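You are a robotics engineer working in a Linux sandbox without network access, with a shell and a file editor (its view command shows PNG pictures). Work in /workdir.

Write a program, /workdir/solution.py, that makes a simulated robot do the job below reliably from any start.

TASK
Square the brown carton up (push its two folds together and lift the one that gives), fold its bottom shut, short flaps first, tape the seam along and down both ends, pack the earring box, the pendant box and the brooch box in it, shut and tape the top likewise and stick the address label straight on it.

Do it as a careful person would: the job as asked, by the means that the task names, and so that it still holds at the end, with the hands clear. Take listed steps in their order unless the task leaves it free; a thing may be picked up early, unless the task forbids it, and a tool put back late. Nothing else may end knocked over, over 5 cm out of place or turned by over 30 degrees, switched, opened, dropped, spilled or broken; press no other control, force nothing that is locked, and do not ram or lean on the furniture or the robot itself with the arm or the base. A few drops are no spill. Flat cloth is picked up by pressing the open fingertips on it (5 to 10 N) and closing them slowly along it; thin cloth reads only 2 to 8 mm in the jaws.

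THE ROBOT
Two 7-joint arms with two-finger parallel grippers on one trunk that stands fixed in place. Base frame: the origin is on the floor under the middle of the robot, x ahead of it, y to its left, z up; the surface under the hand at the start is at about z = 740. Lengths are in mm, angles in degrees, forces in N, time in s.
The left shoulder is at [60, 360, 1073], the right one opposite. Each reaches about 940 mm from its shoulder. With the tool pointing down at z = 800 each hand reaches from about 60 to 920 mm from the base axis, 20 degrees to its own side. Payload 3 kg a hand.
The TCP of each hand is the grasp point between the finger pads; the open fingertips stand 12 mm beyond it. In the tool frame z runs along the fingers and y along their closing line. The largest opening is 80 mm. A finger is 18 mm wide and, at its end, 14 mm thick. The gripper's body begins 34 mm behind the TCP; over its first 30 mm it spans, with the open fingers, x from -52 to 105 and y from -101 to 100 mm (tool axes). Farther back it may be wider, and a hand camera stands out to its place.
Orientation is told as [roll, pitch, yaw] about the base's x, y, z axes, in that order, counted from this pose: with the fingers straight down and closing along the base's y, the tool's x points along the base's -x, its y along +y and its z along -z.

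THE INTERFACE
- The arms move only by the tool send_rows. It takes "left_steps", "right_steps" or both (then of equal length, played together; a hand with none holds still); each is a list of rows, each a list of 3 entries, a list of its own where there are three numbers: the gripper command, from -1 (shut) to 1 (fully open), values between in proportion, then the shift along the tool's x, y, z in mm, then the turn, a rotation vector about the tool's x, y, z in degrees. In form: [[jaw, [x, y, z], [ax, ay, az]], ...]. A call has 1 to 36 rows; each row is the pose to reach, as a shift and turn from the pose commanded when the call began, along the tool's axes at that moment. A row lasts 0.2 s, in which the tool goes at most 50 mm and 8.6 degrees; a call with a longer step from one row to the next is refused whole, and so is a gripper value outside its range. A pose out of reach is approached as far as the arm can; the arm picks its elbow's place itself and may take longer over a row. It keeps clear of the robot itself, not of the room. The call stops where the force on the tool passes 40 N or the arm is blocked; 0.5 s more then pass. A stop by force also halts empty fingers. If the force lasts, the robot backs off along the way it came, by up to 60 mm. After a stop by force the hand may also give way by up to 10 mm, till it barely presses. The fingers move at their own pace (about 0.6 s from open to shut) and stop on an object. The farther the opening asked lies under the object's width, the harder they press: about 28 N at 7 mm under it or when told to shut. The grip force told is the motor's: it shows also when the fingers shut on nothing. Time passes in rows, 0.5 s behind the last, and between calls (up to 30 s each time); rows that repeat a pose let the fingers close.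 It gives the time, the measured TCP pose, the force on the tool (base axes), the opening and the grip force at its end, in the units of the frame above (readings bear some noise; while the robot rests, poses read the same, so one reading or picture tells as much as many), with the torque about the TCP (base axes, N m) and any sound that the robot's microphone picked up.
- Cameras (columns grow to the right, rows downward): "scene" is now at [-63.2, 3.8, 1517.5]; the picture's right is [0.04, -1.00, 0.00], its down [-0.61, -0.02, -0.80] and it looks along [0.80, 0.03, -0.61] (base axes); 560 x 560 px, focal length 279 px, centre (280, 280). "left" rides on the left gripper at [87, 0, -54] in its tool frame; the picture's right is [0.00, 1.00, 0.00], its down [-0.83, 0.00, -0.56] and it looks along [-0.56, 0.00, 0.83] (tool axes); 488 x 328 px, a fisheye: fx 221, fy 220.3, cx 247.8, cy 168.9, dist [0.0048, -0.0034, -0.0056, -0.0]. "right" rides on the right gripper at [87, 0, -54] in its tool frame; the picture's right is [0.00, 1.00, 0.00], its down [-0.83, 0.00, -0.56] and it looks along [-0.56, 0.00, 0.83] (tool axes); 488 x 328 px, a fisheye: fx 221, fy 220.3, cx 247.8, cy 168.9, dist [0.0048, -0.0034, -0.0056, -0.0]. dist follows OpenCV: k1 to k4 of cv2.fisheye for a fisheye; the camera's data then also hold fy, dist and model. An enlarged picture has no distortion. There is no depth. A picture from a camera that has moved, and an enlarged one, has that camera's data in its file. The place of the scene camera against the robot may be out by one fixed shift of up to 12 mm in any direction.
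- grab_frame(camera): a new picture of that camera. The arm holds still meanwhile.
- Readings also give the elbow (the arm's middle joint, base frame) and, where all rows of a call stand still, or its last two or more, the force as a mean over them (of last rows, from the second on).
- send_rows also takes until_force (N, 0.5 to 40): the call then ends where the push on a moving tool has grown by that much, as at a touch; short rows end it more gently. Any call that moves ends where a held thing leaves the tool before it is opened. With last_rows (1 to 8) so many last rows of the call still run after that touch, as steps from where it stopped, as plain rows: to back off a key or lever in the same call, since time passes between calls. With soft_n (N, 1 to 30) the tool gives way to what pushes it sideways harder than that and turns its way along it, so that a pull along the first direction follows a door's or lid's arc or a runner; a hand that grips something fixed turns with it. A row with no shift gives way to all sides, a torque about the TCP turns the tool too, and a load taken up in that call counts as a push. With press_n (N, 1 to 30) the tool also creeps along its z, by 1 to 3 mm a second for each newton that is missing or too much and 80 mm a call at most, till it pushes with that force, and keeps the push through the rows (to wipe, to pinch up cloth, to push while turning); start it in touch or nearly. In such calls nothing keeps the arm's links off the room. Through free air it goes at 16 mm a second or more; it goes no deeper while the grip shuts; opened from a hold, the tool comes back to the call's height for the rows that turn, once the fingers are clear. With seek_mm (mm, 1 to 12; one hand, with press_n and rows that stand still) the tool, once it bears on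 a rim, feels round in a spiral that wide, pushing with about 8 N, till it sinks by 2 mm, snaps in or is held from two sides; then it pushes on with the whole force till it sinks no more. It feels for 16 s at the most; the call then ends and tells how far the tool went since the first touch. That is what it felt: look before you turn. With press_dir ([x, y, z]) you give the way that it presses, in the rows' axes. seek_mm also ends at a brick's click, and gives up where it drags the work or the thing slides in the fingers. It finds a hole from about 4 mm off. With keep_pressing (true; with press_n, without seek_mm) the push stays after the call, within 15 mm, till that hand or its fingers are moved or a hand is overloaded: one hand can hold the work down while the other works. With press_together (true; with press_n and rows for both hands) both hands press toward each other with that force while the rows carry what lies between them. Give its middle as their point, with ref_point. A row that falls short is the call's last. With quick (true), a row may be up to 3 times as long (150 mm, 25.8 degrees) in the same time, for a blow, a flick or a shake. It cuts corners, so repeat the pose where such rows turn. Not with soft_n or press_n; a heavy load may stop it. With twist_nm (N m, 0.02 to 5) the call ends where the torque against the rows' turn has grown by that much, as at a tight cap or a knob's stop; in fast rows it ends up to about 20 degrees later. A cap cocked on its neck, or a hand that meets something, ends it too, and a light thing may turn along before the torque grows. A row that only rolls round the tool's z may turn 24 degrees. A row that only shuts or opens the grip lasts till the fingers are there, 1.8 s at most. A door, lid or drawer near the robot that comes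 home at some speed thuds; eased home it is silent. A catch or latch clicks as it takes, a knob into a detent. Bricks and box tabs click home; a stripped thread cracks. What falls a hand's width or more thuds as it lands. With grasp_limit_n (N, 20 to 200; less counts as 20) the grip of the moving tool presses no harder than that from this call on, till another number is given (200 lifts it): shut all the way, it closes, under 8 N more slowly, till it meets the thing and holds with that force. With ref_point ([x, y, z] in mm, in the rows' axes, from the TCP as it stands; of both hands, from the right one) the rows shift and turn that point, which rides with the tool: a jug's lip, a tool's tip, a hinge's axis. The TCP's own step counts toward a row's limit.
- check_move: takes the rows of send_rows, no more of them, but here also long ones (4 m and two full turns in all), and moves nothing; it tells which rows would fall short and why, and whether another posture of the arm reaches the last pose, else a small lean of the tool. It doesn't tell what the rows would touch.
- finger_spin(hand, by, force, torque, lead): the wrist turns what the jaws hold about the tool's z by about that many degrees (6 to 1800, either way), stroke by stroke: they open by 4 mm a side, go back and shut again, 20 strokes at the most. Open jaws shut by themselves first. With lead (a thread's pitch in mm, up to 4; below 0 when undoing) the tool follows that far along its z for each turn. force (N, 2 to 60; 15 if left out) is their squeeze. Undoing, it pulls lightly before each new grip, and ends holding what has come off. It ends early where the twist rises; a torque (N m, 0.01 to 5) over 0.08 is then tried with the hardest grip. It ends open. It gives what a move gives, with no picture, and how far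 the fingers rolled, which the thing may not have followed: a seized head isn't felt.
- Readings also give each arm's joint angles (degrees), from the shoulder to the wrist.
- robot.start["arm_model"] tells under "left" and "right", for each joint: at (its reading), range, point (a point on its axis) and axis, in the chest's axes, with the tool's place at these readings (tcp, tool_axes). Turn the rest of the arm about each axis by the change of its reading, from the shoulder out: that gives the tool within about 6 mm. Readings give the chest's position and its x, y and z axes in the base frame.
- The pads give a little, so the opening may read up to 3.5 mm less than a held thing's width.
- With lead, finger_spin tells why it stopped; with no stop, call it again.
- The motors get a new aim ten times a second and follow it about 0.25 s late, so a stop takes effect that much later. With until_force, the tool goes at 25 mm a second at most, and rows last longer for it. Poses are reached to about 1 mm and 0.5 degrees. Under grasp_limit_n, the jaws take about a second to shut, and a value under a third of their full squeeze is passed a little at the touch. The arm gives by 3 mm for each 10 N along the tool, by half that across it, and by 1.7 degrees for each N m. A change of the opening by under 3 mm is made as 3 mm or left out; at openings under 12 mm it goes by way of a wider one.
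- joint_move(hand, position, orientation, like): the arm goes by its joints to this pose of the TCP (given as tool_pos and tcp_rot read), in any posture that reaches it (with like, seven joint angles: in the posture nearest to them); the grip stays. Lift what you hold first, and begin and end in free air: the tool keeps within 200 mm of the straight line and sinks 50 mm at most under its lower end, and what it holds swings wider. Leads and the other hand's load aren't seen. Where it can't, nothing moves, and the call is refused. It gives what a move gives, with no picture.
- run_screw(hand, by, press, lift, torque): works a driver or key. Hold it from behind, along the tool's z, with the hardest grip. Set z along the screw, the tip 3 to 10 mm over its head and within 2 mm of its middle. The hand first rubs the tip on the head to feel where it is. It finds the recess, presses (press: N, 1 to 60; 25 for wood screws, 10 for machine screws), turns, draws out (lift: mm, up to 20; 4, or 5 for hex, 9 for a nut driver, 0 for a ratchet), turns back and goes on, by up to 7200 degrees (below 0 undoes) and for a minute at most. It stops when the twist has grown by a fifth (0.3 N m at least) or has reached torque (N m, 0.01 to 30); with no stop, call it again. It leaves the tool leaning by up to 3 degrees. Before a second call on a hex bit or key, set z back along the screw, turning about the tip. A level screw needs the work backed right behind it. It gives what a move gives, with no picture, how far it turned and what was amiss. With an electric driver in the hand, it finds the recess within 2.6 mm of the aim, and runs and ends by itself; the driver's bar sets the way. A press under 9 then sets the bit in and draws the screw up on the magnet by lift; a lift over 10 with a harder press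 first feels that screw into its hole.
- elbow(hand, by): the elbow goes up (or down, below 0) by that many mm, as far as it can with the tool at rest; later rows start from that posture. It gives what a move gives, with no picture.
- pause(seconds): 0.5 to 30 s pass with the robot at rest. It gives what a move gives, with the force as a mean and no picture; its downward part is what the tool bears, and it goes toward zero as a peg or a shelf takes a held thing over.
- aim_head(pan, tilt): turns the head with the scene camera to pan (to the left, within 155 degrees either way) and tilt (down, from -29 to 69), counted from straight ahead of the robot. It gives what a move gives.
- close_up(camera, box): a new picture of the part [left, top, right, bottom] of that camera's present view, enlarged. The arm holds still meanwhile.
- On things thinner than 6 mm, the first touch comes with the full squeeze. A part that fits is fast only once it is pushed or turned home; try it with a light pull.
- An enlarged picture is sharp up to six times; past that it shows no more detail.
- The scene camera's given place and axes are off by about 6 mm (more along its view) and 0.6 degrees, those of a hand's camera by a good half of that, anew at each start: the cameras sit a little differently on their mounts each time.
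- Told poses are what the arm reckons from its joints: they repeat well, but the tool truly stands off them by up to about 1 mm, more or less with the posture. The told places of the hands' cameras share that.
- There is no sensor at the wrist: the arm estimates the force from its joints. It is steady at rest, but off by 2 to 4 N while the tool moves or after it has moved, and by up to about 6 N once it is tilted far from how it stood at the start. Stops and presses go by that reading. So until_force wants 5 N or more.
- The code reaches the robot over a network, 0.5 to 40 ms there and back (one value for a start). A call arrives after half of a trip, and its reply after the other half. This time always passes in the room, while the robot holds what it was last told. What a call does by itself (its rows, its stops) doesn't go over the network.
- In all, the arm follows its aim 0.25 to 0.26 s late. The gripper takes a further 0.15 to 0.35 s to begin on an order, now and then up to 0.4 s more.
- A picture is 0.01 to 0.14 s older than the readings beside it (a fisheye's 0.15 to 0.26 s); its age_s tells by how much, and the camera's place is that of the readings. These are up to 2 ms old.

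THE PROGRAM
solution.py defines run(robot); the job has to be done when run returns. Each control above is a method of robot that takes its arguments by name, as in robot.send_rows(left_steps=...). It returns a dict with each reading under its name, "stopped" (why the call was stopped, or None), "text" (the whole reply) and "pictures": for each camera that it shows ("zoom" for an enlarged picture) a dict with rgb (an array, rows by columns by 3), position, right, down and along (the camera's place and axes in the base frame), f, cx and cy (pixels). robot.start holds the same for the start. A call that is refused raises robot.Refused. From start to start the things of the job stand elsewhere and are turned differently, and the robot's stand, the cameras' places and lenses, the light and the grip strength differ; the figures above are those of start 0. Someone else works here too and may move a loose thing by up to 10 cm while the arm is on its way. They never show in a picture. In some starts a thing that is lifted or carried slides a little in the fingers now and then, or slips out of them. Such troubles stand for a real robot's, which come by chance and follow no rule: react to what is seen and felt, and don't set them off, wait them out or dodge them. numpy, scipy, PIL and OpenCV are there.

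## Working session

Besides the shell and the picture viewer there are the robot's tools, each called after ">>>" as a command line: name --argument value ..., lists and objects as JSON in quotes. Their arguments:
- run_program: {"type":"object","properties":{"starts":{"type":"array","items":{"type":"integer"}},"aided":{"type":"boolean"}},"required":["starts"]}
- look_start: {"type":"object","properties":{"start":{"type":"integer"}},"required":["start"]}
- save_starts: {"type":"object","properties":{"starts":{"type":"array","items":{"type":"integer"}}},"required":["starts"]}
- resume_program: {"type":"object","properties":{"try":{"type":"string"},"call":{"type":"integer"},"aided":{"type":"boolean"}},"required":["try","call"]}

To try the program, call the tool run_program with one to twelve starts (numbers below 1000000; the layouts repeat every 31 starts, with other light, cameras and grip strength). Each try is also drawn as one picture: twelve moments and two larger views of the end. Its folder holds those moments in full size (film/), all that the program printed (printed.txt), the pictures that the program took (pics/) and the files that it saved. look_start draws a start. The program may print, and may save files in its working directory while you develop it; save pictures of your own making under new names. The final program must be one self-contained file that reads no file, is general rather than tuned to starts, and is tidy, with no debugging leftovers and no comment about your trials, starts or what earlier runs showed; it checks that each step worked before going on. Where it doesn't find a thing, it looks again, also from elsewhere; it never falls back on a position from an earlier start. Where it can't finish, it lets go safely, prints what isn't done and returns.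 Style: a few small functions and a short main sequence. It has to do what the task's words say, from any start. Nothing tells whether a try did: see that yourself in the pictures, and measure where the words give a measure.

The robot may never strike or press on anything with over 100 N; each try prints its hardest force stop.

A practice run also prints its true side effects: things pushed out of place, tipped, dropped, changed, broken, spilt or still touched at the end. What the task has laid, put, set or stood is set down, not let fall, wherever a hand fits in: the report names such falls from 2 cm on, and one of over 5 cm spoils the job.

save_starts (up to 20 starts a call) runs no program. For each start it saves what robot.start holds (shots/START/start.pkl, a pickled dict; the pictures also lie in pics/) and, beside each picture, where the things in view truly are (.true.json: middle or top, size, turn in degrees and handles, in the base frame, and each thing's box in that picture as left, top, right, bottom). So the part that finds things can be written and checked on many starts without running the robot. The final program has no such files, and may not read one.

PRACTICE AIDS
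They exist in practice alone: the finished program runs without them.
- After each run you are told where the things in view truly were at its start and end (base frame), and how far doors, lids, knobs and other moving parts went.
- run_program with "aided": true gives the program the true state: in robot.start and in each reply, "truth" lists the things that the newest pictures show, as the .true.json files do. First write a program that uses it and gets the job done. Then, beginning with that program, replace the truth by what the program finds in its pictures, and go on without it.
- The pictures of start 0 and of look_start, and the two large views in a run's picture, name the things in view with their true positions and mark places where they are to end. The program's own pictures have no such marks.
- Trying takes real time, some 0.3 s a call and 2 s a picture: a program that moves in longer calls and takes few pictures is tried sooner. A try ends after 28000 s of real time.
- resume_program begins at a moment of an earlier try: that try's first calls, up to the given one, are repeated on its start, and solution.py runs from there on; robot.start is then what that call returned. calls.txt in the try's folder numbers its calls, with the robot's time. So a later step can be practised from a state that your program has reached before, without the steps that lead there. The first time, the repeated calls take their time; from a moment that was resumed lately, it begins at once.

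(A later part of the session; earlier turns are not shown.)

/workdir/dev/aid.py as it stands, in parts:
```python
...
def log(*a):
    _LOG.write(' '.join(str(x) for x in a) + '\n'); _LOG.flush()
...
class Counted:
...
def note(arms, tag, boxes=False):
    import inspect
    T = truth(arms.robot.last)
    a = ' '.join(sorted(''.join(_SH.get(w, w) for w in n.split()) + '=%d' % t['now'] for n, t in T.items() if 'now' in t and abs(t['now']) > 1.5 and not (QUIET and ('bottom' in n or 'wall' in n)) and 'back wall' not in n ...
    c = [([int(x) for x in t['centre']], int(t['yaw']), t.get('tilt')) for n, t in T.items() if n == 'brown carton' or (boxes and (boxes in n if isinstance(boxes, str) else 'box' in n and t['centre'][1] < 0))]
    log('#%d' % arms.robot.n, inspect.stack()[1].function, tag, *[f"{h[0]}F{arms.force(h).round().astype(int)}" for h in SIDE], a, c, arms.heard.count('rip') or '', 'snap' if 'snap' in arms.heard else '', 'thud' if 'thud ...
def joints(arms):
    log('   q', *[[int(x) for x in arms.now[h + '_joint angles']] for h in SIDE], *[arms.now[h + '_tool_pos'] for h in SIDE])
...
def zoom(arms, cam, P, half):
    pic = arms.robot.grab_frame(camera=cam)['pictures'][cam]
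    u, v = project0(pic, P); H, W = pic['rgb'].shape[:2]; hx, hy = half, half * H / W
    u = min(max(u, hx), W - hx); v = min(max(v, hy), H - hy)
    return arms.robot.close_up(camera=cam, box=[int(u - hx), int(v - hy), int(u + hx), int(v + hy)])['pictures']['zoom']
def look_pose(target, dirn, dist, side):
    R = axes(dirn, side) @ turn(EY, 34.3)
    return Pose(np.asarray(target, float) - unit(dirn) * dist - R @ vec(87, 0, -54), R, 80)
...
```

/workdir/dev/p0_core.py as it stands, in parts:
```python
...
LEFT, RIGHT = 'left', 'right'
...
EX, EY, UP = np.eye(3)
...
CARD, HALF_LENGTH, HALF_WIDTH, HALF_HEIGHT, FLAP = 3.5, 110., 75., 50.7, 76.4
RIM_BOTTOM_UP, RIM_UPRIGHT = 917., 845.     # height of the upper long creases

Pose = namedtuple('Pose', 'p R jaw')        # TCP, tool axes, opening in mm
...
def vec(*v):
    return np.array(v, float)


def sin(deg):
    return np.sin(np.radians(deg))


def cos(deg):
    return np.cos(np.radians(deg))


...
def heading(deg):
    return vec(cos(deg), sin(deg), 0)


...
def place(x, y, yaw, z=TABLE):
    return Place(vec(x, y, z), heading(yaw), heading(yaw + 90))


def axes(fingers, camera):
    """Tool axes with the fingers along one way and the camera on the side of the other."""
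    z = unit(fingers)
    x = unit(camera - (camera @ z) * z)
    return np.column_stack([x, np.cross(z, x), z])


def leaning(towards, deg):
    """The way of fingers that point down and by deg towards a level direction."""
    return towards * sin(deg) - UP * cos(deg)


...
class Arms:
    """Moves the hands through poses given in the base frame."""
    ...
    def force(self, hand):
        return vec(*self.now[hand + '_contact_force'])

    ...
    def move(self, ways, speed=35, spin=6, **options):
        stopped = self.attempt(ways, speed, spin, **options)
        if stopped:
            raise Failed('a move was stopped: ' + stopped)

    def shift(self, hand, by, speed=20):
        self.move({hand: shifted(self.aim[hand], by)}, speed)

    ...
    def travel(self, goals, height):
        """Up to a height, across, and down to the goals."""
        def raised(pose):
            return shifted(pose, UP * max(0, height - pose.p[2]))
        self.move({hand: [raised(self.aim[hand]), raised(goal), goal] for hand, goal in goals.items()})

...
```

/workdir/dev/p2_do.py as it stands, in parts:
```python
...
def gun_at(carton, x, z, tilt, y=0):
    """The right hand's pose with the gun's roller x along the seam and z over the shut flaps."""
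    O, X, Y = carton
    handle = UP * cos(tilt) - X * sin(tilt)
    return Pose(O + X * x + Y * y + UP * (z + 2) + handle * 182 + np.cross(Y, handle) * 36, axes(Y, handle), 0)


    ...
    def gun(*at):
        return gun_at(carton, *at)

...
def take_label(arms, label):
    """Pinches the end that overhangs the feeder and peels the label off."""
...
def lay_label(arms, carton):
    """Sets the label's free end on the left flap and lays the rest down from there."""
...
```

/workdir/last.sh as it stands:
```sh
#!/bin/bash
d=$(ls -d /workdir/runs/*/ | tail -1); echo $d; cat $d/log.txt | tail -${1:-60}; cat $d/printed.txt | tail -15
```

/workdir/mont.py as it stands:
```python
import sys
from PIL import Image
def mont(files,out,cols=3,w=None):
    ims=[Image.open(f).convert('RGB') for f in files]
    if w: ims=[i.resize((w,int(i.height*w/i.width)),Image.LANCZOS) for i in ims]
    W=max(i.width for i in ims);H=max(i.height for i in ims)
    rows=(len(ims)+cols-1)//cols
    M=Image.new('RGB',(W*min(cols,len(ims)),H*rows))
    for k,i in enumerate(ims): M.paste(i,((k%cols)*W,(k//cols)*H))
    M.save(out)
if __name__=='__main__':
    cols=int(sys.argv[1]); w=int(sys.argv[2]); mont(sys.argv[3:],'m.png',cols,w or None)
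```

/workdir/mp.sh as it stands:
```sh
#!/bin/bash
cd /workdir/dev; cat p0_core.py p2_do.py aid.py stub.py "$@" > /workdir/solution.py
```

>>> resume_program --try "046_start21" --call 240

```text
start 21: the program ran to its end; ended at 576 s after 23 calls; force stops 0; side effects: carton back top is still touched; carton front top is still touched; tape gun is still touched; picture: runs/049_start21/film.png
truly, at the start (base frame, mm): brown carton middle [643.0, -160.0, 742.0], turned -92.0 degrees; earring box middle [590.0, 136.0, 755.0], turned 4.0 degrees; brown carton inside top [598.0, -158.0, 818.0], turned -92.0 degrees; pendant box middle [768.0, 72.0, 754.0], turned -57.0 degrees; brooch box middle [768.0, 191.0, 756.0], turned -169.0 degrees; address label middle [873.0, 54.0, 815.0], turned -94.0 degrees; brown carton back bottom flap middle [548.0, -306.0, 751.0], turned to 0.0 degrees (shut 90.0, open 0.0); brown carton back wall middle [637.0, -310.0, 751.0], turned to 178.0 degrees (shut 90.0, open 0.0); brown carton front bottom flap middle [554.0, -156.0, 742.0], turned to 0.0 degrees (shut 90.0, open 0.0); brown carton left bottom flap middle [559.0, -121.0, 748.0], turned to 0.0 degrees (shut 90.0, open 0.0); brown carton left wall middle [644.0, -125.0, 748.0], turned to 2.0 degrees (shut 90.0, open 0.0); brown carton back top flap middle [725.0, -313.0, 751.0], turned to 0.0 degrees (shut 90.0, open 0.0); brown carton front top flap middle [731.0, -164.0, 742.0], turned to 0.0 degrees (shut 90.0, open 0.0); brown carton left top flap middle [729.0, -128.0, 748.0], turned to 0.0 degrees (shut 90.0, open 0.0); label feeder middle [899.0, 52.0, 777.0], turned -94.0 degrees
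truly, at the end (base frame, mm): brown carton middle [624.0, -103.0, 792.0], turned 0.0 degrees; earring box middle [631.0, -224.0, 758.0], turned -88.0 degrees; pendant box middle [625.0, -156.0, 757.0], turned 3.0 degrees; brooch box middle [844.0, 165.0, 756.0], turned -173.0 degrees; address label middle [873.0, 54.0, 815.0], turned -94.0 degrees; brown carton left top flap middle [552.0, -180.0, 839.0], turned to 90.2 degrees (shut 90.0, open 0.0); red tape gun middle [712.0, -178.0, 1000.0], turned 4.0 degrees; brown carton left wall middle [514.0, -181.0, 792.0], turned to 88.8 degrees (shut 90.0, open 0.0); brown carton front top flap middle [624.0, -141.0, 843.0], turned to 90.3 degrees (shut 90.0, open 0.0); brown carton back top flap middle [627.0, -219.0, 843.0], turned to 90.3 degrees (shut 90.0, open 0.0); brown carton back wall middle [627.0, -257.0, 792.0], turned to 91.2 degrees (shut 90.0, open 0.0); brown carton right top flap middle [699.0, -181.0, 839.0], turned to 90.1 degrees (shut 90.0, open 0.0); brown carton right wall middle [738.0, -180.0, 792.0], turned to 88.8 degrees (shut 90.0, open 0.0); carton leaflet middle [979.0, -259.0, 873.0], turned -90.0 degrees; label feeder middle [899.0, 52.0, 777.0], turned -94.0 degrees
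truly, parts that move: brown carton back bottom flap turns from 90 (shut) to 0 (open) degrees: 0 at the start, 0 to 0 on the way, 0 at the end; brown carton back wall turns from 90 (shut) to 0 (open) degrees: 178 at the start, 91.1 to 178 on the way, 91.2 at the end; brown carton front bottom flap turns from 90 (shut) to 0 (open) degrees: 0 at the start, 0 to 0 on the way, 0 at the end; brown carton left bottom flap turns from 90 (shut) to 0 (open) degrees: 0 at the start, 0 to 89.9 on the way, 89.7 at the end; brown carton left wall turns from 90 (shut) to 0 (open) degrees: 2 at the start, 2 to 88.9 on the way, 88.8 at the end; brown carton back top flap turns from 90 (shut) to 0 (open) degrees: 0 at the start, -94.3 to 90.3 on the way, 90.3 at the end; brown carton front top flap turns from 90 (shut) to 0 (open) degrees: 0 at the start, -94.9 to 90.3 on the way, 90.3 at the end; brown carton left top flap turns from 90 (shut) to 0 (open) degrees: 0 at the start, 0 to 168.3 on the way, 90.2 at the end
```

```bash
cd /workdir; ./last.sh; python3 mont.py 3 400 $(ls runs/049_start21/pics/*zoom.png | sort -V | tail -6)
```

```text
/workdir/runs/049_start21/
#4 run far lF[-3  1 11] rF[ 6  0 -4]  [] 1  
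#5 run 0 lF[-3  0 11] rF[ 4  0 -3]  []   

#6 run 1 lF[-4  1 11] rF[ 5  0 -3]  [] 1  
heard: rip
#9 run 2 lF[-4  0 11] rF[ 3  0 -1]  [] 1  
heard: rip
#12 run 3 lF[-3  0 11] rF[4 1 0]  [] 1  
heard: rip
#13 run 4 lF[-3  0 11] rF[3 1 1]  []   

#16 run 5 lF[-3  0 11] rF[ 1  0 -2]  []   

#17 run 6 lF[-3  0 11] rF[ 0  1 -2]  []   

#20 run 7 lF[-3  0 11] rF[1 0 5]  []   

#23 run 8 lF[-3  0 11] rF[1 0 6]  [] 2  
heard: rip, rip
```

View /workdir/m.png

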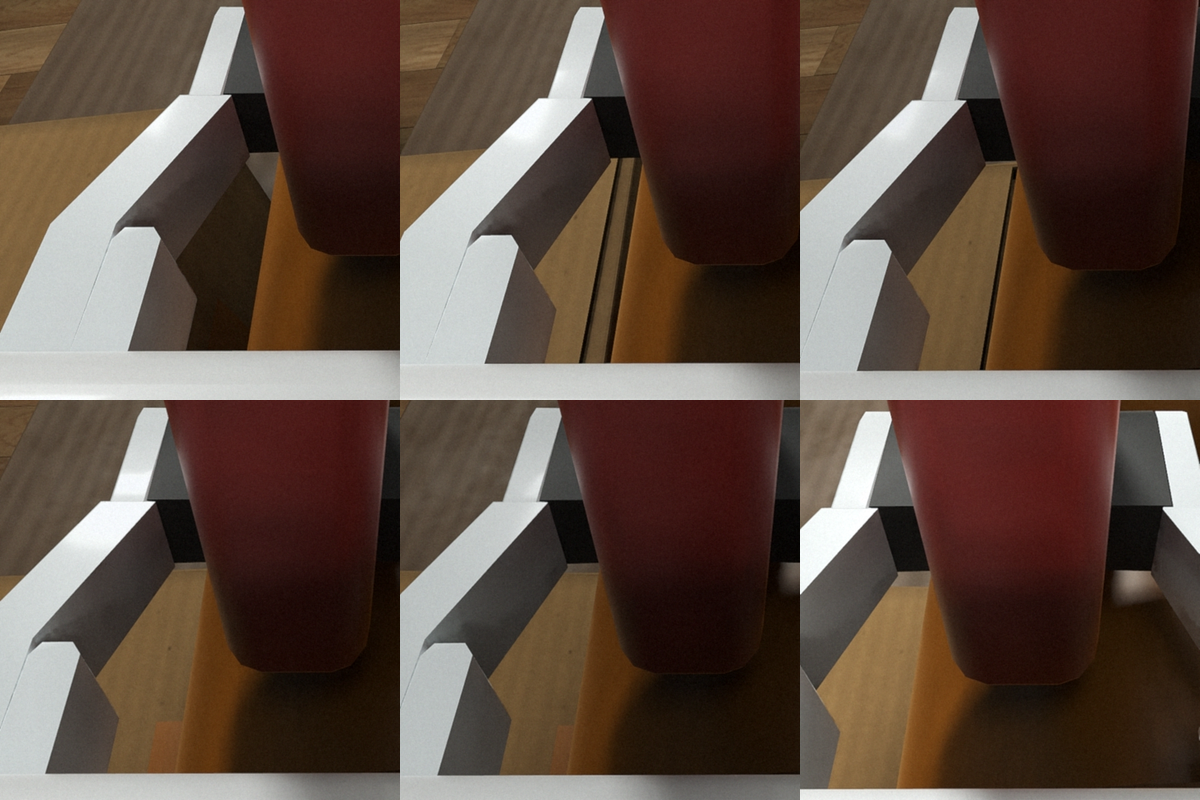

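```bash
cd /workdir; cat > dev/m2.py <<'E'
def run(robot):
    arms = Arms(Counted(robot)); y = -180
    c = place(625, -177.8, 0, RIM_UPRIGHT); gun = lambda *a: gun_at(c, *a)
    arms.aim[RIGHT] = arms.aim[RIGHT]._replace(jaw=0)
    try:
        arms.move({RIGHT: [gun(60, 20, 0, -200), gun(140, 0, -10, -110), gun(140, -50, -10)]}, 25)
        arms.move({RIGHT: gun(114, -50, -10)}, 4); note(arms, 'far')
        corner = [gun(113.5 + 2.5 * (1 - a / 90) * cos(a), (2.5 + a / 14) * sin(a), a / 7 - 10) for a in (20, 45, 70, 90)]
        arms.move({RIGHT: [gun(116, -40, -10), gun(116, 0, -10)] + corner + [gun(40, 9, 3)]}, 4, 3)
        log(arms.heard); log(arms.now['text'])
    except Failed as e:
        note(arms, 'FAILED ' + str(e)); joints(arms); zoom(arms, 'scene', vec(640, y, 860), 90)
QUIET = True
E
./mp.sh m2.py; grep -n "snap" runs/046_start21/*.txt | head -3; cat dev/e16.py | head -50
```

```text
runs/046_start21/log.txt:32:#122 tape_seam on top lF[-3  1 11] rF[0 0 5] Bt=90 Ft=90 Lt=90 Rt=90 [([624, -103, 792], 0, 90)] 7 snap 
runs/046_start21/log.txt:33:#126 tape_seam along lF[-1  0  0] rF[ 0 -1  0] Bt=90 Ft=90 Lt=90 Rt=90 [([624, -103, 792], 0, 90)] 14 snap 
runs/046_start21/log.txt:34:#130 tape_seam near end lF[-3  3 18] rF[-6  2 -3] Bt=90 Ft=90 Lt=90 Rt=90 [([626, -104, 792], 0, 90)] 17 snap 
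def run(robot):
    b=Bot(robot)
    O=A(638.5,-178.5,919); X=A(cos(-2),sin(-2),0); Y=np.cross(Z,X)
    def G(x,z,t,y=0): return gunpose(O+X*x+Z*z+Y*y,-X,t)
    b.cmd['right']=G(-100,9,15,-1); b.truth()
    b.go('right',*G(-105,8,45),w=5); rep(b,'tilt')
    RL=frame(-Y*sin(30)-Z*cos(30),x=Y); tip=O+X*30+Y*45
    pl=tip-RL@A(-9,0,12)
    b.go('left',pl+Z*50,RL,jaw=1); b.go('left',pl+Z*5,v=15); b.go('left',pl-Z*6,v=4); rep(b,'hold')
    for x,z,t in ((-112,9,50),(-120,8,55),(-126,2,60),(-128,-6,62),(-127,-14,62),(-124,-14,62),(-121,-14,62),(-121,-30,62),(-121,-45,62),(-121,-60,62)):
        b.go('right',*G(x,z,t),v=4,w=3); rep(b,(x,z))
    b.show()
    b.zoom('scene',O-X*110,50)
    for t in (55,48,42,38,34,30):
        b.go('right',*G(-122,-60,t),w=3); rep(b,('tilt',t))
    b.zoom('scene',O-X*110,50)
    for x in (15,20,30,45):
        b.go('right',*G(-113.5-x,-60,30),v=3); rep(b,('away',x))
    b.zoom('scene',O-X*110,50)
    b.go('right',*G(-113.5-60,-55,30,-120),v=20); rep(b,('side',x))
    b.zoom('scene',O-X*110,50)
```

>>> resume_program --try "046_start21" --call 240

```text
start 21: the program ran to its end; ended at 572 s after 4 calls; force stops 0; side effects: carton back top is still touched; carton front top is still touched; tape gun is still touched; picture: runs/050_start21/film.png
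truly, at the start (base frame, mm): brown carton middle [643.0, -160.0, 742.0], turned -92.0 degrees; earring box middle [590.0, 136.0, 755.0], turned 4.0 degrees; brown carton inside top [598.0, -158.0, 818.0], turned -92.0 degrees; pendant box middle [768.0, 72.0, 754.0], turned -57.0 degrees; brooch box middle [768.0, 191.0, 756.0], turned -169.0 degrees; address label middle [873.0, 54.0, 815.0], turned -94.0 degrees; brown carton back bottom flap middle [548.0, -306.0, 751.0], turned to 0.0 degrees (shut 90.0, open 0.0); brown carton back wall middle [637.0, -310.0, 751.0], turned to 178.0 degrees (shut 90.0, open 0.0); brown carton front bottom flap middle [554.0, -156.0, 742.0], turned to 0.0 degrees (shut 90.0, open 0.0); brown carton left bottom flap middle [559.0, -121.0, 748.0], turned to 0.0 degrees (shut 90.0, open 0.0); brown carton left wall middle [644.0, -125.0, 748.0], turned to 2.0 degrees (shut 90.0, open 0.0); brown carton back top flap middle [725.0, -313.0, 751.0], turned to 0.0 degrees (shut 90.0, open 0.0); brown carton front top flap middle [731.0, -164.0, 742.0], turned to 0.0 degrees (shut 90.0, open 0.0); brown carton left top flap middle [729.0, -128.0, 748.0], turned to 0.0 degrees (shut 90.0, open 0.0); label feeder middle [899.0, 52.0, 777.0], turned -94.0 degrees
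truly, at the end (base frame, mm): brown carton middle [624.0, -103.0, 792.0], turned 0.0 degrees; earring box middle [631.0, -224.0, 758.0], turned -88.0 degrees; brooch box middle [844.0, 165.0, 756.0], turned -173.0 degrees; address label middle [873.0, 54.0, 815.0], turned -94.0 degrees; brown carton left top flap middle [552.0, -180.0, 839.0], turned to 90.2 degrees (shut 90.0, open 0.0); red tape gun middle [712.0, -178.0, 1000.0], turned -2.0 degrees; brown carton left wall middle [514.0, -181.0, 792.0], turned to 88.8 degrees (shut 90.0, open 0.0); brown carton front top flap middle [624.0, -141.0, 843.0], turned to 90.3 degrees (shut 90.0, open 0.0); brown carton back top flap middle [627.0, -219.0, 843.0], turned to 90.3 degrees (shut 90.0, open 0.0); brown carton back wall middle [627.0, -257.0, 792.0], turned to 91.2 degrees (shut 90.0, open 0.0); brown carton right top flap middle [699.0, -181.0, 839.0], turned to 90.1 degrees (shut 90.0, open 0.0); brown carton right bottom flap middle [699.0, -181.0, 745.0], turned to 89.7 degrees (shut 90.0, open 0.0); brown carton right wall middle [738.0, -180.0, 792.0], turned to 88.8 degrees (shut 90.0, open 0.0); carton leaflet middle [979.0, -259.0, 873.0], turned -90.0 degrees; label feeder middle [899.0, 52.0, 777.0], turned -94.0 degrees
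truly, parts that move: brown carton back bottom flap turns from 90 (shut) to 0 (open) degrees: 0 at the start, 0 to 0 on the way, 0 at the end; brown carton back wall turns from 90 (shut) to 0 (open) degrees: 178 at the start, 91.2 to 178 on the way, 91.2 at the end; brown carton front bottom flap turns from 90 (shut) to 0 (open) degrees: 0 at the start, 0 to 0 on the way, 0 at the end; brown carton left bottom flap turns from 90 (shut) to 0 (open) degrees: 0 at the start, 0 to 0 on the way, 0 at the end; brown carton left wall turns from 90 (shut) to 0 (open) degrees: 2 at the start, 2 to 88.8 on the way, 88.8 at the end; brown carton back top flap turns from 90 (shut) to 0 (open) degrees: 0 at the start, 0 to 90.3 on the way, 90.3 at the end; brown carton front top flap turns from 90 (shut) to 0 (open) degrees: 0 at the start, 0 to 90.3 on the way, 90.3 at the end; brown carton left top flap turns from 90 (shut) to 0 (open) degrees: 0 at the start, 0 to 90.2 on the way, 90.2 at the end
```

```bash
cd /workdir; ./last.sh
```

```text
/workdir/runs/050_start21/
#2 run far lF[-3  1 11] rF[ 6  0 -3]  [] 1  
heard: ripheard: rip, rip, rip, ripheard: rip
t: 571.5
left_tool_pos: [545.2, -179.4, 856.5]
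left_tcp_rot: [-0.2, -0.3, 0.0]
left_contact_force: [-2.2, 0.1, 10.7]
left_ft_torque: [-0.03, -0.27, 0.08]
left_grip_width: 30.4
left_gripper_force: 0.0
left_joint angles: [36.9, 46.7, 14.5, 82.3, -13.4, 52.4, 55.2]
left_elbow: [275.0, 173.1, 1231.9]
right_tool_pos: [692.4, -177.4, 1041.7]
right_tcp_rot: [83.2, 87.4, -7.1]
right_contact_force: [0.8, -0.2, 3.8]
right_ft_torque: [0.11, -0.12, -0.21]
right_grip_width: 22.0
right_gripper_force: 43.0
right_joint angles: [-41.8, 41.1, 48.9, 103.7, 66.8, 70.4, 48.2]
right_elbow: [287.1, -478.9, 1276.0]
right joints allow a turn about the tool's z of: [70.0, -300.0]
chest position: [-0.3, 0.1, 1073.1]
chest axes: [[1.0, 0.0, 0.0002], [0.0, 1.0, -0.0001], [-0.0002, 0.0001, 1.0]]
head pan, tilt: [7.2, 37.1]
heard: rip
```

```bash
cd /workdir; cat > dev/m2.py <<'E'
def run(robot):
    arms = Arms(Counted(robot)); y = -180
    c = place(625, -177.8, 0, 843.3); gun = lambda *a: gun_at(c, *a)
    arms.aim[RIGHT] = arms.aim[RIGHT]._replace(jaw=0)
    def go(*a, v=4):
        arms.heard = ''; arms.move({RIGHT: gun(*a)}, v, 3); log(a, arms.force(RIGHT), arms.heard)
    try:
        arms.shift(LEFT, UP * 30, 6); arms.shift(LEFT, EY * 170 + UP * 20, 35)
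        go(30, 8, 10)
        for z in (11, 12, 13, 14, 16, 18): go(30, z, 10)
        for x in (25, 20, 10, 0, -10, -20): go(x, 18, 10)
        zoom(arms, 'scene', c.O, 40)
        go(-20, 8, 10); go(-40, 8, 10); zoom(arms, 'scene', c.O, 40)
        for z in (14, 18, 22, 28, 36, 46, 60): go(-40, z, 10)
        zoom(arms, 'scene', c.O, 40)
        go(-40, 60, 10, -150, v=20);  zoom(arms, 'scene', c.O, 40)
    except Failed as e:
        note(arms, 'FAILED ' + str(e)); joints(arms); zoom(arms, 'scene', vec(640, y, 860), 90)
QUIET = True
E
./mp.sh m2.py
```

```text
(no output)
```

>>> resume_program --try "050_start21" --call 244

```text
start 21: the program ran to its end; ended at 599 s after 33 calls; force stops 0; side effects: tape gun is still touched; picture: runs/051_start21/film.png
truly, at the start (base frame, mm): brown carton middle [643.0, -160.0, 742.0], turned -92.0 degrees; earring box middle [590.0, 136.0, 755.0], turned 4.0 degrees; brown carton inside top [598.0, -158.0, 818.0], turned -92.0 degrees; pendant box middle [768.0, 72.0, 754.0], turned -57.0 degrees; brooch box middle [768.0, 191.0, 756.0], turned -169.0 degrees; address label middle [873.0, 54.0, 815.0], turned -94.0 degrees; brown carton back bottom flap middle [548.0, -306.0, 751.0], turned to 0.0 degrees (shut 90.0, open 0.0); brown carton back wall middle [637.0, -310.0, 751.0], turned to 178.0 degrees (shut 90.0, open 0.0); brown carton front bottom flap middle [554.0, -156.0, 742.0], turned to 0.0 degrees (shut 90.0, open 0.0); brown carton left bottom flap middle [559.0, -121.0, 748.0], turned to 0.0 degrees (shut 90.0, open 0.0); brown carton left wall middle [644.0, -125.0, 748.0], turned to 2.0 degrees (shut 90.0, open 0.0); brown carton back top flap middle [725.0, -313.0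, 751.0], turned to 0.0 degrees (shut 90.0, open 0.0); brown carton front top flap middle [731.0, -164.0, 742.0], turned to 0.0 degrees (shut 90.0, open 0.0); brown carton left top flap middle [729.0, -128.0, 748.0], turned to 0.0 degrees (shut 90.0, open 0.0); label feeder middle [899.0, 52.0, 777.0], turned -94.0 degrees
truly, at the end (base frame, mm): brown carton middle [624.0, -103.0, 792.0], turned 0.0 degrees; earring box middle [631.0, -224.0, 758.0], turned -88.0 degrees; brooch box middle [844.0, 165.0, 756.0], turned -173.0 degrees; address label middle [873.0, 54.0, 815.0], turned -94.0 degrees; red tape gun middle [613.0, -329.0, 1049.0], turned 3.0 degrees; brown carton front top flap middle [624.0, -141.0, 843.0], turned to 90.3 degrees (shut 90.0, open 0.0); brown carton left top flap middle [552.0, -180.0, 839.0], turned to 90.2 degrees (shut 90.0, open 0.0); brown carton left wall middle [514.0, -180.0, 792.0], turned to 88.8 degrees (shut 90.0, open 0.0); brown carton front bottom flap middle [624.0, -141.0, 742.0], turned to 90.0 degrees (shut 90.0, open 0.0); brown carton back top flap middle [627.0, -219.0, 843.0], turned to 90.3 degrees (shut 90.0, open 0.0); brown carton right top flap middle [699.0, -180.0, 839.0], turned to 90.1 degrees (shut 90.0, open 0.0); brown carton right bottom flap middle [699.0, -180.0, 745.0], turned to 89.7 degrees (shut 90.0, open 0.0); brown carton right wall middle [737.0, -180.0, 792.0], turned to 88.8 degrees (shut 90.0, open 0.0); brown carton back wall middle [627.0, -257.0, 792.0], turned to 91.2 degrees (shut 90.0, open 0.0); label feeder middle [899.0, 52.0, 777.0], turned -94.0 degrees
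truly, parts that move: brown carton back bottom flap turns from 90 (shut) to 0 (open) degrees: 0 at the start, 0 to 0 on the way, 0 at the end; brown carton back wall turns from 90 (shut) to 0 (open) degrees: 178 at the start, 91.2 to 178 on the way, 91.2 at the end; brown carton front bottom flap turns from 90 (shut) to 0 (open) degrees: 0 at the start, 0 to 90 on the way, 90 at the end; brown carton left bottom flap turns from 90 (shut) to 0 (open) degrees: 0 at the start, 0 to 0 on the way, 0 at the end; brown carton left wall turns from 90 (shut) to 0 (open) degrees: 2 at the start, 2 to 88.8 on the way, 88.8 at the end; brown carton back top flap turns from 90 (shut) to 0 (open) degrees: 0 at the start, 0 to 90.3 on the way, 90.3 at the end; brown carton front top flap turns from 90 (shut) to 0 (open) degrees: 0 at the start, 0 to 90.3 on the way, 90.3 at the end; brown carton left top flap turns from 90 (shut) to 0 (open) degrees: 0 at the start, 0 to 90.2 on the way, 90.2 at the end
```

```bash
cd /workdir; ./last.sh; python3 mont.py 2 500 $(ls runs/051_start21/pics/*zoom.png | sort -V | tail -4)
```

```text
/workdir/runs/051_start21/
(30, 8, 10) [ 1.4 -0.1 17.3] 
(30, 11, 10) [ 0.6 -0.5  9.5] heard: rip
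(30, 12, 10) [-0.5  0.4  6.2] 
(30, 13, 10) [-0.3  0.   4. ] 
(30, 14, 10) [-0.5 -0.1  1.6] 
(30, 16, 10) [-1.   0.2 -2.7] 
(30, 18, 10) [-0.5  0.3 -3.4] 
(25, 18, 10) [ 0.5  0.2 -3.3] 
(20, 18, 10) [ 0.9  1.1 -3.4] 
(10, 18, 10) [-0.5  0.1 -3.2] 
(0, 18, 10) [ 0.1 -0.1 -2.7] 
(-10, 18, 10) [ 0.7 -0.5 -3.4] 
(-20, 18, 10) [-0.1  0.  -2.4] 
(-20, 8, 10) [-0.4 -0.8 19.1] heard: rip
(-40, 8, 10) [ 2.1  1.7 19.2] heard: rip
(-40, 14, 10) [1.  1.6 1.4] 
(-40, 18, 10) [ 0.4  1.6 -2.6] 
(-40, 22, 10) [-0.4  1.1 -3.7] 
(-40, 28, 10) [ 0.3  0.7 -3. ] 
(-40, 36, 10) [-0.2  0.  -3.1] 
(-40, 46, 10) [-0.5  0.5 -2.6] 
(-40, 60, 10) [-0.6 -0.7 -2.2] 
(-40, 60, 10, -150) [-0.6  0.  -1.8] heard: snap
```

View /workdir/m.png

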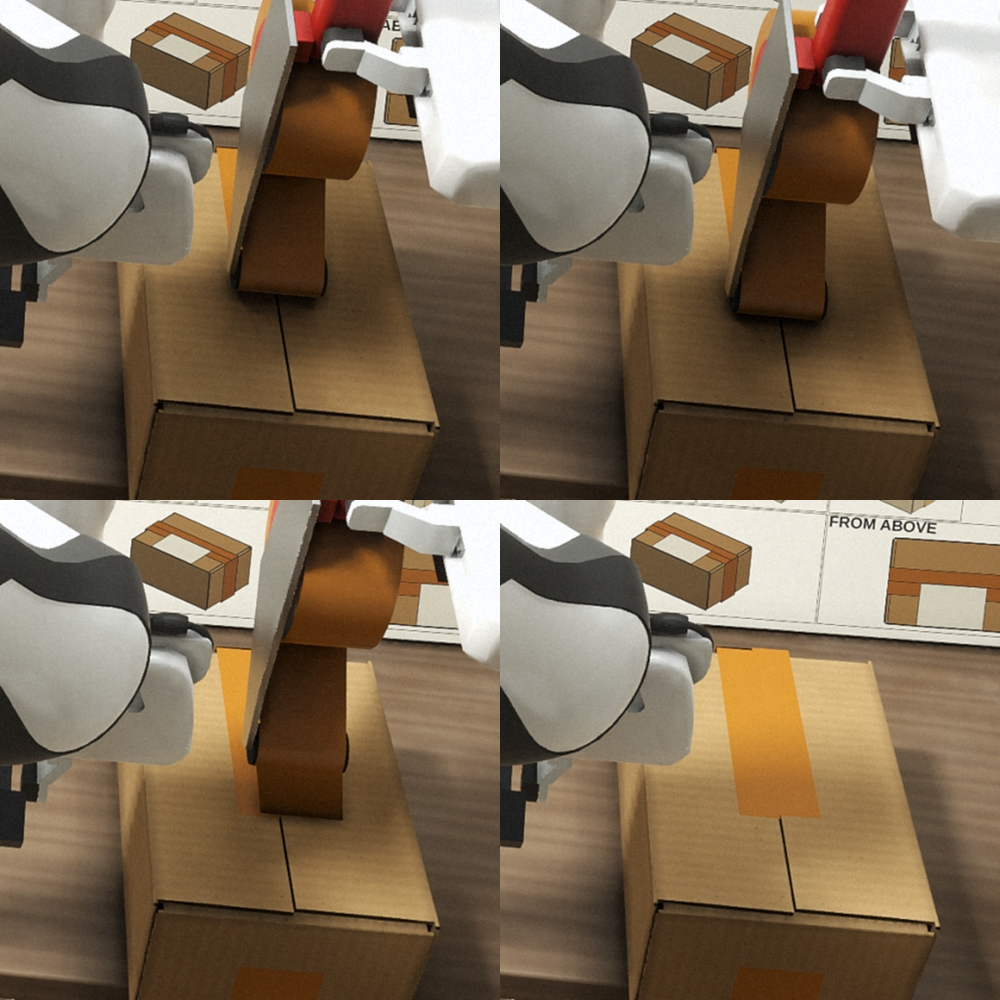

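```bash
cd /workdir; cat > dev/m2.py <<'E'
def run(robot):
    log([l for l in robot.start['text'].split('\n') if 'heard' in l or 'tool_pos' in l])
    arms = Arms(Counted(robot)); arms.aim[RIGHT] = arms.aim[RIGHT]._replace(jaw=0)
    c = place(625, -177.8, 0, 843.3); gun = lambda *a: gun_at(c, *a)
    arms.shift(LEFT, UP * 30, 6); arms.shift(LEFT, EY * 170 + UP * 20, 35)
    arms.move({RIGHT: [gun(40, 40, 10), gun(40, 60, 10, -200)]}, 10); log(arms.heard)
    arms.travel({LEFT: Pose(vec(800, -60, 860), axes(leaning(heading(-30), 15), heading(50)), 0)}, 930)
    zoom(arms, 'left', vec(738, -180, 830), 50)
QUIET = True
E
./mp.sh m2.py
```

```text
(no output)
```

>>> resume_program --try "046_start21" --call 243

```text
start 21: the program ran to its end; ended at 584 s after 6 calls; force stops 0; side effects: tape gun is still touched; picture: runs/052_start21/film.png
truly, at the start (base frame, mm): brown carton middle [643.0, -160.0, 742.0], turned -92.0 degrees; earring box middle [590.0, 136.0, 755.0], turned 4.0 degrees; brown carton inside top [598.0, -158.0, 818.0], turned -92.0 degrees; pendant box middle [768.0, 72.0, 754.0], turned -57.0 degrees; brooch box middle [768.0, 191.0, 756.0], turned -169.0 degrees; address label middle [873.0, 54.0, 815.0], turned -94.0 degrees; brown carton back bottom flap middle [548.0, -306.0, 751.0], turned to 0.0 degrees (shut 90.0, open 0.0); brown carton back wall middle [637.0, -310.0, 751.0], turned to 178.0 degrees (shut 90.0, open 0.0); brown carton front bottom flap middle [554.0, -156.0, 742.0], turned to 0.0 degrees (shut 90.0, open 0.0); brown carton left bottom flap middle [559.0, -121.0, 748.0], turned to 0.0 degrees (shut 90.0, open 0.0); brown carton left wall middle [644.0, -125.0, 748.0], turned to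 2.0 degrees (shut 90.0, open 0.0); brown carton back top flap middle [725.0, -313.0, 751.0], turned to 0.0 degrees (shut 90.0, open 0.0); brown carton front top flap middle [731.0, -164.0, 742.0], turned to 0.0 degrees (shut 90.0, open 0.0); brown carton left top flap middle [729.0, -128.0, 748.0], turned to 0.0 degrees (shut 90.0, open 0.0); label feeder middle [899.0, 52.0, 777.0], turned -94.0 degrees
truly, at the end (base frame, mm): brown carton middle [624.0, -103.0, 792.0], turned 0.0 degrees; brooch box middle [844.0, 165.0, 756.0], turned -173.0 degrees; address label middle [873.0, 54.0, 815.0], turned -94.0 degrees; red tape gun middle [693.0, -379.0, 1049.0], turned 2.0 degrees; brown carton right wall middle [737.0, -180.0, 792.0], turned to 88.8 degrees (shut 90.0, open 0.0); brown carton right top flap middle [699.0, -181.0, 839.0], turned to 90.1 degrees (shut 90.0, open 0.0); label feeder middle [899.0, 52.0, 777.0], turned -94.0 degrees; brown carton front top flap middle [624.0, -141.0, 843.0], turned to 90.3 degrees (shut 90.0, open 0.0); brown carton back top flap middle [627.0, -219.0, 843.0], turned to 90.3 degrees (shut 90.0, open 0.0); carton leaflet middle [979.0, -259.0, 873.0], turned -90.0 degrees; brown carton back wall middle [627.0, -257.0, 792.0], turned to 91.2 degrees (shut 90.0, open 0.0); brown carton left top flap middle [552.0, -179.0, 839.0], turned to 90.2 degrees (shut 90.0, open 0.0); brown carton left wall middle [514.0, -180.0, 792.0], turned to 88.8 degrees (shut 90.0, open 0.0)
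truly, parts that move: brown carton back bottom flap turns from 90 (shut) to 0 (open) degrees: 0 at the start, 0 to 0 on the way, 0 at the end; brown carton back wall turns from 90 (shut) to 0 (open) degrees: 178 at the start, 91.2 to 178 on the way, 91.2 at the end; brown carton front bottom flap turns from 90 (shut) to 0 (open) degrees: 0 at the start, 0 to 0 on the way, 0 at the end; brown carton left bottom flap turns from 90 (shut) to 0 (open) degrees: 0 at the start, 0 to 0 on the way, 0 at the end; brown carton left wall turns from 90 (shut) to 0 (open) degrees: 2 at the start, 2 to 88.8 on the way, 88.8 at the end; brown carton back top flap turns from 90 (shut) to 0 (open) degrees: 0 at the start, 0 to 90.3 on the way, 90.3 at the end; brown carton front top flap turns from 90 (shut) to 0 (open) degrees: 0 at the start, 0 to 90.3 on the way, 90.3 at the end; brown carton left top flap turns from 90 (shut) to 0 (open) degrees: 0 at the start, 0 to 90.2 on the way, 90.2 at the end
```

```bash
cd /workdir; ./last.sh; python3 mont.py 1 600 $(ls runs/052_start21/pics/*zoom.png | sort -V | tail -1)
```

```text
/workdir/runs/052_start21/
['left_tool_pos: [545.1, -179.4, 856.5]', 'right_tool_pos: [730.0, -177.6, 1041.8]', 'heard: rip, rip, rip']
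heard: snap
```

View /workdir/m.png

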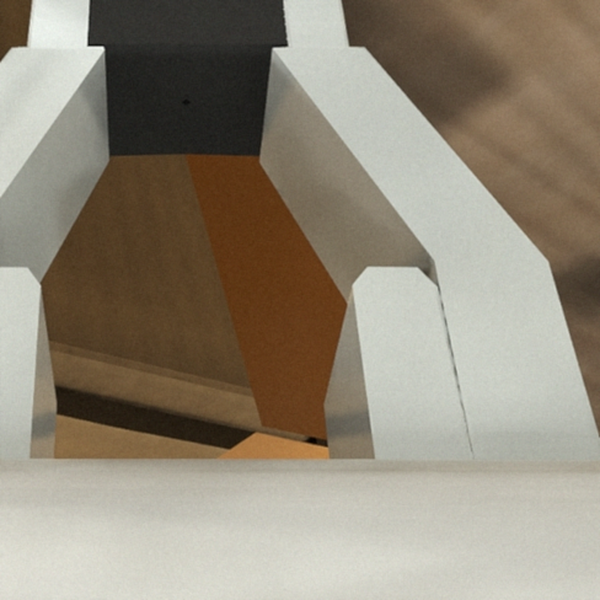

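```bash
cd /workdir
sed -i 's/RIM_BOTTOM_UP, RIM_UPRIGHT = 917., 845. /RIM_BOTTOM_UP, RIM_UPRIGHT = 917., 843.3/' dev/p0_core.py
cat > dev/m2.py <<'E'
def run(robot):
    arms = Arms(Counted(robot)); y = -180
    try:
        c = place(626.5, -180, 0.5, RIM_UPRIGHT)
        take_label(arms, place(873, 54, -4, 815)); joints(arms)
        arms.move({RIGHT: look_pose(c.O, vec(0, 1, -.45), 260, -EY)}); joints(arms)
        lay_label(arms, c); joints(arms); zoom(arms, 'scene', c.O, 40)
    except Failed as e:
        note(arms, 'FAILED ' + str(e)); joints(arms); zoom(arms, 'scene', vec(640, y, 860), 90)
QUIET = True
E
./mp.sh m2.py
```

```text
(no output)
```

>>> resume_program --try "046_start21" --call 264 --aided true

```text
start 21: the program ran to its end; ended at 666 s after 33 calls; force stops 0; side effects: post label is still touched; picture: runs/053_start21/film.png
truly, at the start (base frame, mm): brown carton middle [643.0, -160.0, 742.0], turned -92.0 degrees; earring box middle [590.0, 136.0, 755.0], turned 4.0 degrees; brown carton inside top [598.0, -158.0, 818.0], turned -92.0 degrees; pendant box middle [768.0, 72.0, 754.0], turned -57.0 degrees; brooch box middle [768.0, 191.0, 756.0], turned -169.0 degrees; address label middle [873.0, 54.0, 815.0], turned -94.0 degrees; brown carton back bottom flap middle [548.0, -306.0, 751.0], turned to 0.0 degrees (shut 90.0, open 0.0); brown carton back wall middle [637.0, -310.0, 751.0], turned to 178.0 degrees (shut 90.0, open 0.0); brown carton front bottom flap middle [554.0, -156.0, 742.0], turned to 0.0 degrees (shut 90.0, open 0.0); brown carton left bottom flap middle [559.0, -121.0, 748.0], turned to 0.0 degrees (shut 90.0, open 0.0); brown carton left wall middle [644.0, -125.0, 748.0],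 turned to 2.0 degrees (shut 90.0, open 0.0); brown carton back top flap middle [725.0, -313.0, 751.0], turned to 0.0 degrees (shut 90.0, open 0.0); brown carton front top flap middle [731.0, -164.0, 742.0], turned to 0.0 degrees (shut 90.0, open 0.0); brown carton left top flap middle [729.0, -128.0, 748.0], turned to 0.0 degrees (shut 90.0, open 0.0); label feeder middle [899.0, 52.0, 777.0], turned -94.0 degrees
truly, at the end (base frame, mm): brown carton middle [533.0, -101.0, 792.0], turned 28.0 degrees; brooch box middle [844.0, 165.0, 756.0], turned -173.0 degrees; address label middle [574.0, -131.0, 877.0], turned -62.0 degrees; brown carton front top flap middle [551.0, -135.0, 843.0], turned to 90.3 degrees (shut 90.0, open 0.0); brown carton back top flap middle [590.0, -202.0, 843.0], turned to 90.1 degrees (shut 90.0, open 0.0); brown carton left top flap middle [505.0, -202.0, 839.0], turned to 90.0 degrees (shut 90.0, open 0.0); brown carton left wall middle [472.0, -220.0, 792.0], turned to 88.8 degrees (shut 90.0, open 0.0); brown carton back wall middle [608.0, -235.0, 792.0], turned to 91.2 degrees (shut 90.0, open 0.0); brown carton right wall middle [669.0, -116.0, 792.0], turned to 88.8 degrees (shut 90.0, open 0.0); brown carton front bottom flap middle [551.0, -135.0, 742.0], turned to 90.0 degrees (shut 90.0, open 0.0); carton leaflet middle [979.0, -259.0, 873.0], turned -90.0 degrees; red tape gun middle [821.0, -592.0, 769.0], turned 12.0 degrees; label feeder middle [899.0, 52.0, 777.0], turned -94.0 degrees
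truly, parts that move: brown carton back bottom flap turns from 90 (shut) to 0 (open) degrees: 0 at the start, 0 to 90 on the way, 90 at the end; brown carton back wall turns from 90 (shut) to 0 (open) degrees: 178 at the start, 91.2 to 178 on the way, 91.2 at the end; brown carton front bottom flap turns from 90 (shut) to 0 (open) degrees: 0 at the start, 0 to 90 on the way, 90 at the end; brown carton left bottom flap turns from 90 (shut) to 0 (open) degrees: 0 at the start, 0 to 0 on the way, 0 at the end; brown carton left wall turns from 90 (shut) to 0 (open) degrees: 2 at the start, 2 to 88.8 on the way, 88.8 at the end; brown carton back top flap turns from 90 (shut) to 0 (open) degrees: 0 at the start, 0 to 90.2 on the way, 90.1 at the end; brown carton front top flap turns from 90 (shut) to 0 (open) degrees: 0 at the start, 0 to 90.3 on the way, 90.3 at the end; brown carton left top flap turns from 90 (shut) to 0 (open) degrees: 0 at the start, 0 to 90 on the way, 90 at the end
```

```bash
cd /workdir; ./last.sh; python3 mont.py 3 400 $(ls runs/053_start21/pics/*zoom.png | sort -V | tail -9)
```

```text
/workdir/runs/053_start21/
#3 take_label closing lF[ 4 -2  2] rF[0 0 1] Bt=90 Ft=90 Lt=90 [([625, -103, 792], 0, 90), ([866, 55, 840], -94, 42)]   
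0.4
#4 take_label shut lF[ 2 -1  3] rF[0 0 1] Bt=90 Ft=90 Lt=90 [([625, -103, 792], 0, 90), ([867, 55, 840], -94, 42)]   
#5 take_label peeled lF[-1 -1 -4] rF[ 0 -1  1] Bt=90 Ft=90 Lt=90 [([625, -103, 792], 0, 90), ([823, 58, 882], -94, 53)]   
   q [6, 43, 16, 89, -90, 18, 2] [-8, -6, -6, 131, -1, 55, -14] [788.4, 61.2, 923.2] [540.7, -490.0, 1040.2]
   q [6, 43, 16, 89, -90, 18, 2] [-5, 14, 2, 120, 38, 54, -118] [788.2, 61.1, 923.2] [626.0, -314.7, 949.9]
#7 lay_label over lF[-1 -1 -2] rF[-1  0  1] Bt=90 Ft=90 Lt=90 [([625, -103, 792], 0, 90), ([641, -148, 909], -89, 45)]   
#10 lay_label 42 lF[-2 -1 -3] rF[-1  0  1] Bt=90 Ft=90 Lt=90 Rt=90 [([625, -103, 792], 0, 90), ([643, -148, 883], -89, 43)]   
#13 lay_label 30 lF[ 0 -1 -3] rF[0 0 1] Bt=90 Ft=90 Lt=90 Rt=90 [([625, -103, 792], 0, 90), ([636, -148, 874], -89, 33)]   
#16 lay_label 18 lF[-2  0 -2] rF[0 1 1] Bt=90 Ft=90 Lt=90 Rt=90 [([625, -103, 792], 0, 90), ([632, -148, 865], -89, 21)]   
#19 lay_label 7 lF[-1 -2  1] rF[0 1 1] Bt=90 Ft=90 Lt=90 Rt=90 [([623, -103, 792], 0, 90), ([629, -148, 858], -89, 0)]   
#23 lay_label open lF[-2  0 -2] rF[0 1 1] Bt=90 Ft=90 Lt=90 Rt=90 [([620, -102, 792], 1, 90), ([625, -147, 857], -89, 0)]   
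#26 lay_label out lF[-1  0 -2] rF[0 1 1] Bt=90 Ft=90 Lt=90 Rt=90 [([576, -93, 792], 13, 90), ([591, -136, 857], -76, 0)]   
#29 lay_label up lF[-2  0 -3] rF[0 1 1] Bt=90 Ft=90 Lt=90 [([533, -101, 792], 28, 90), ([574, -131, 877], -62, 45)]   
   q [26, 31, 27, 105, -82, 45, 20] [-5, 14, 2, 120, 39, 54, -118] [544.3, -147.7, 932.8] [625.9, -314.6, 949.5]
```

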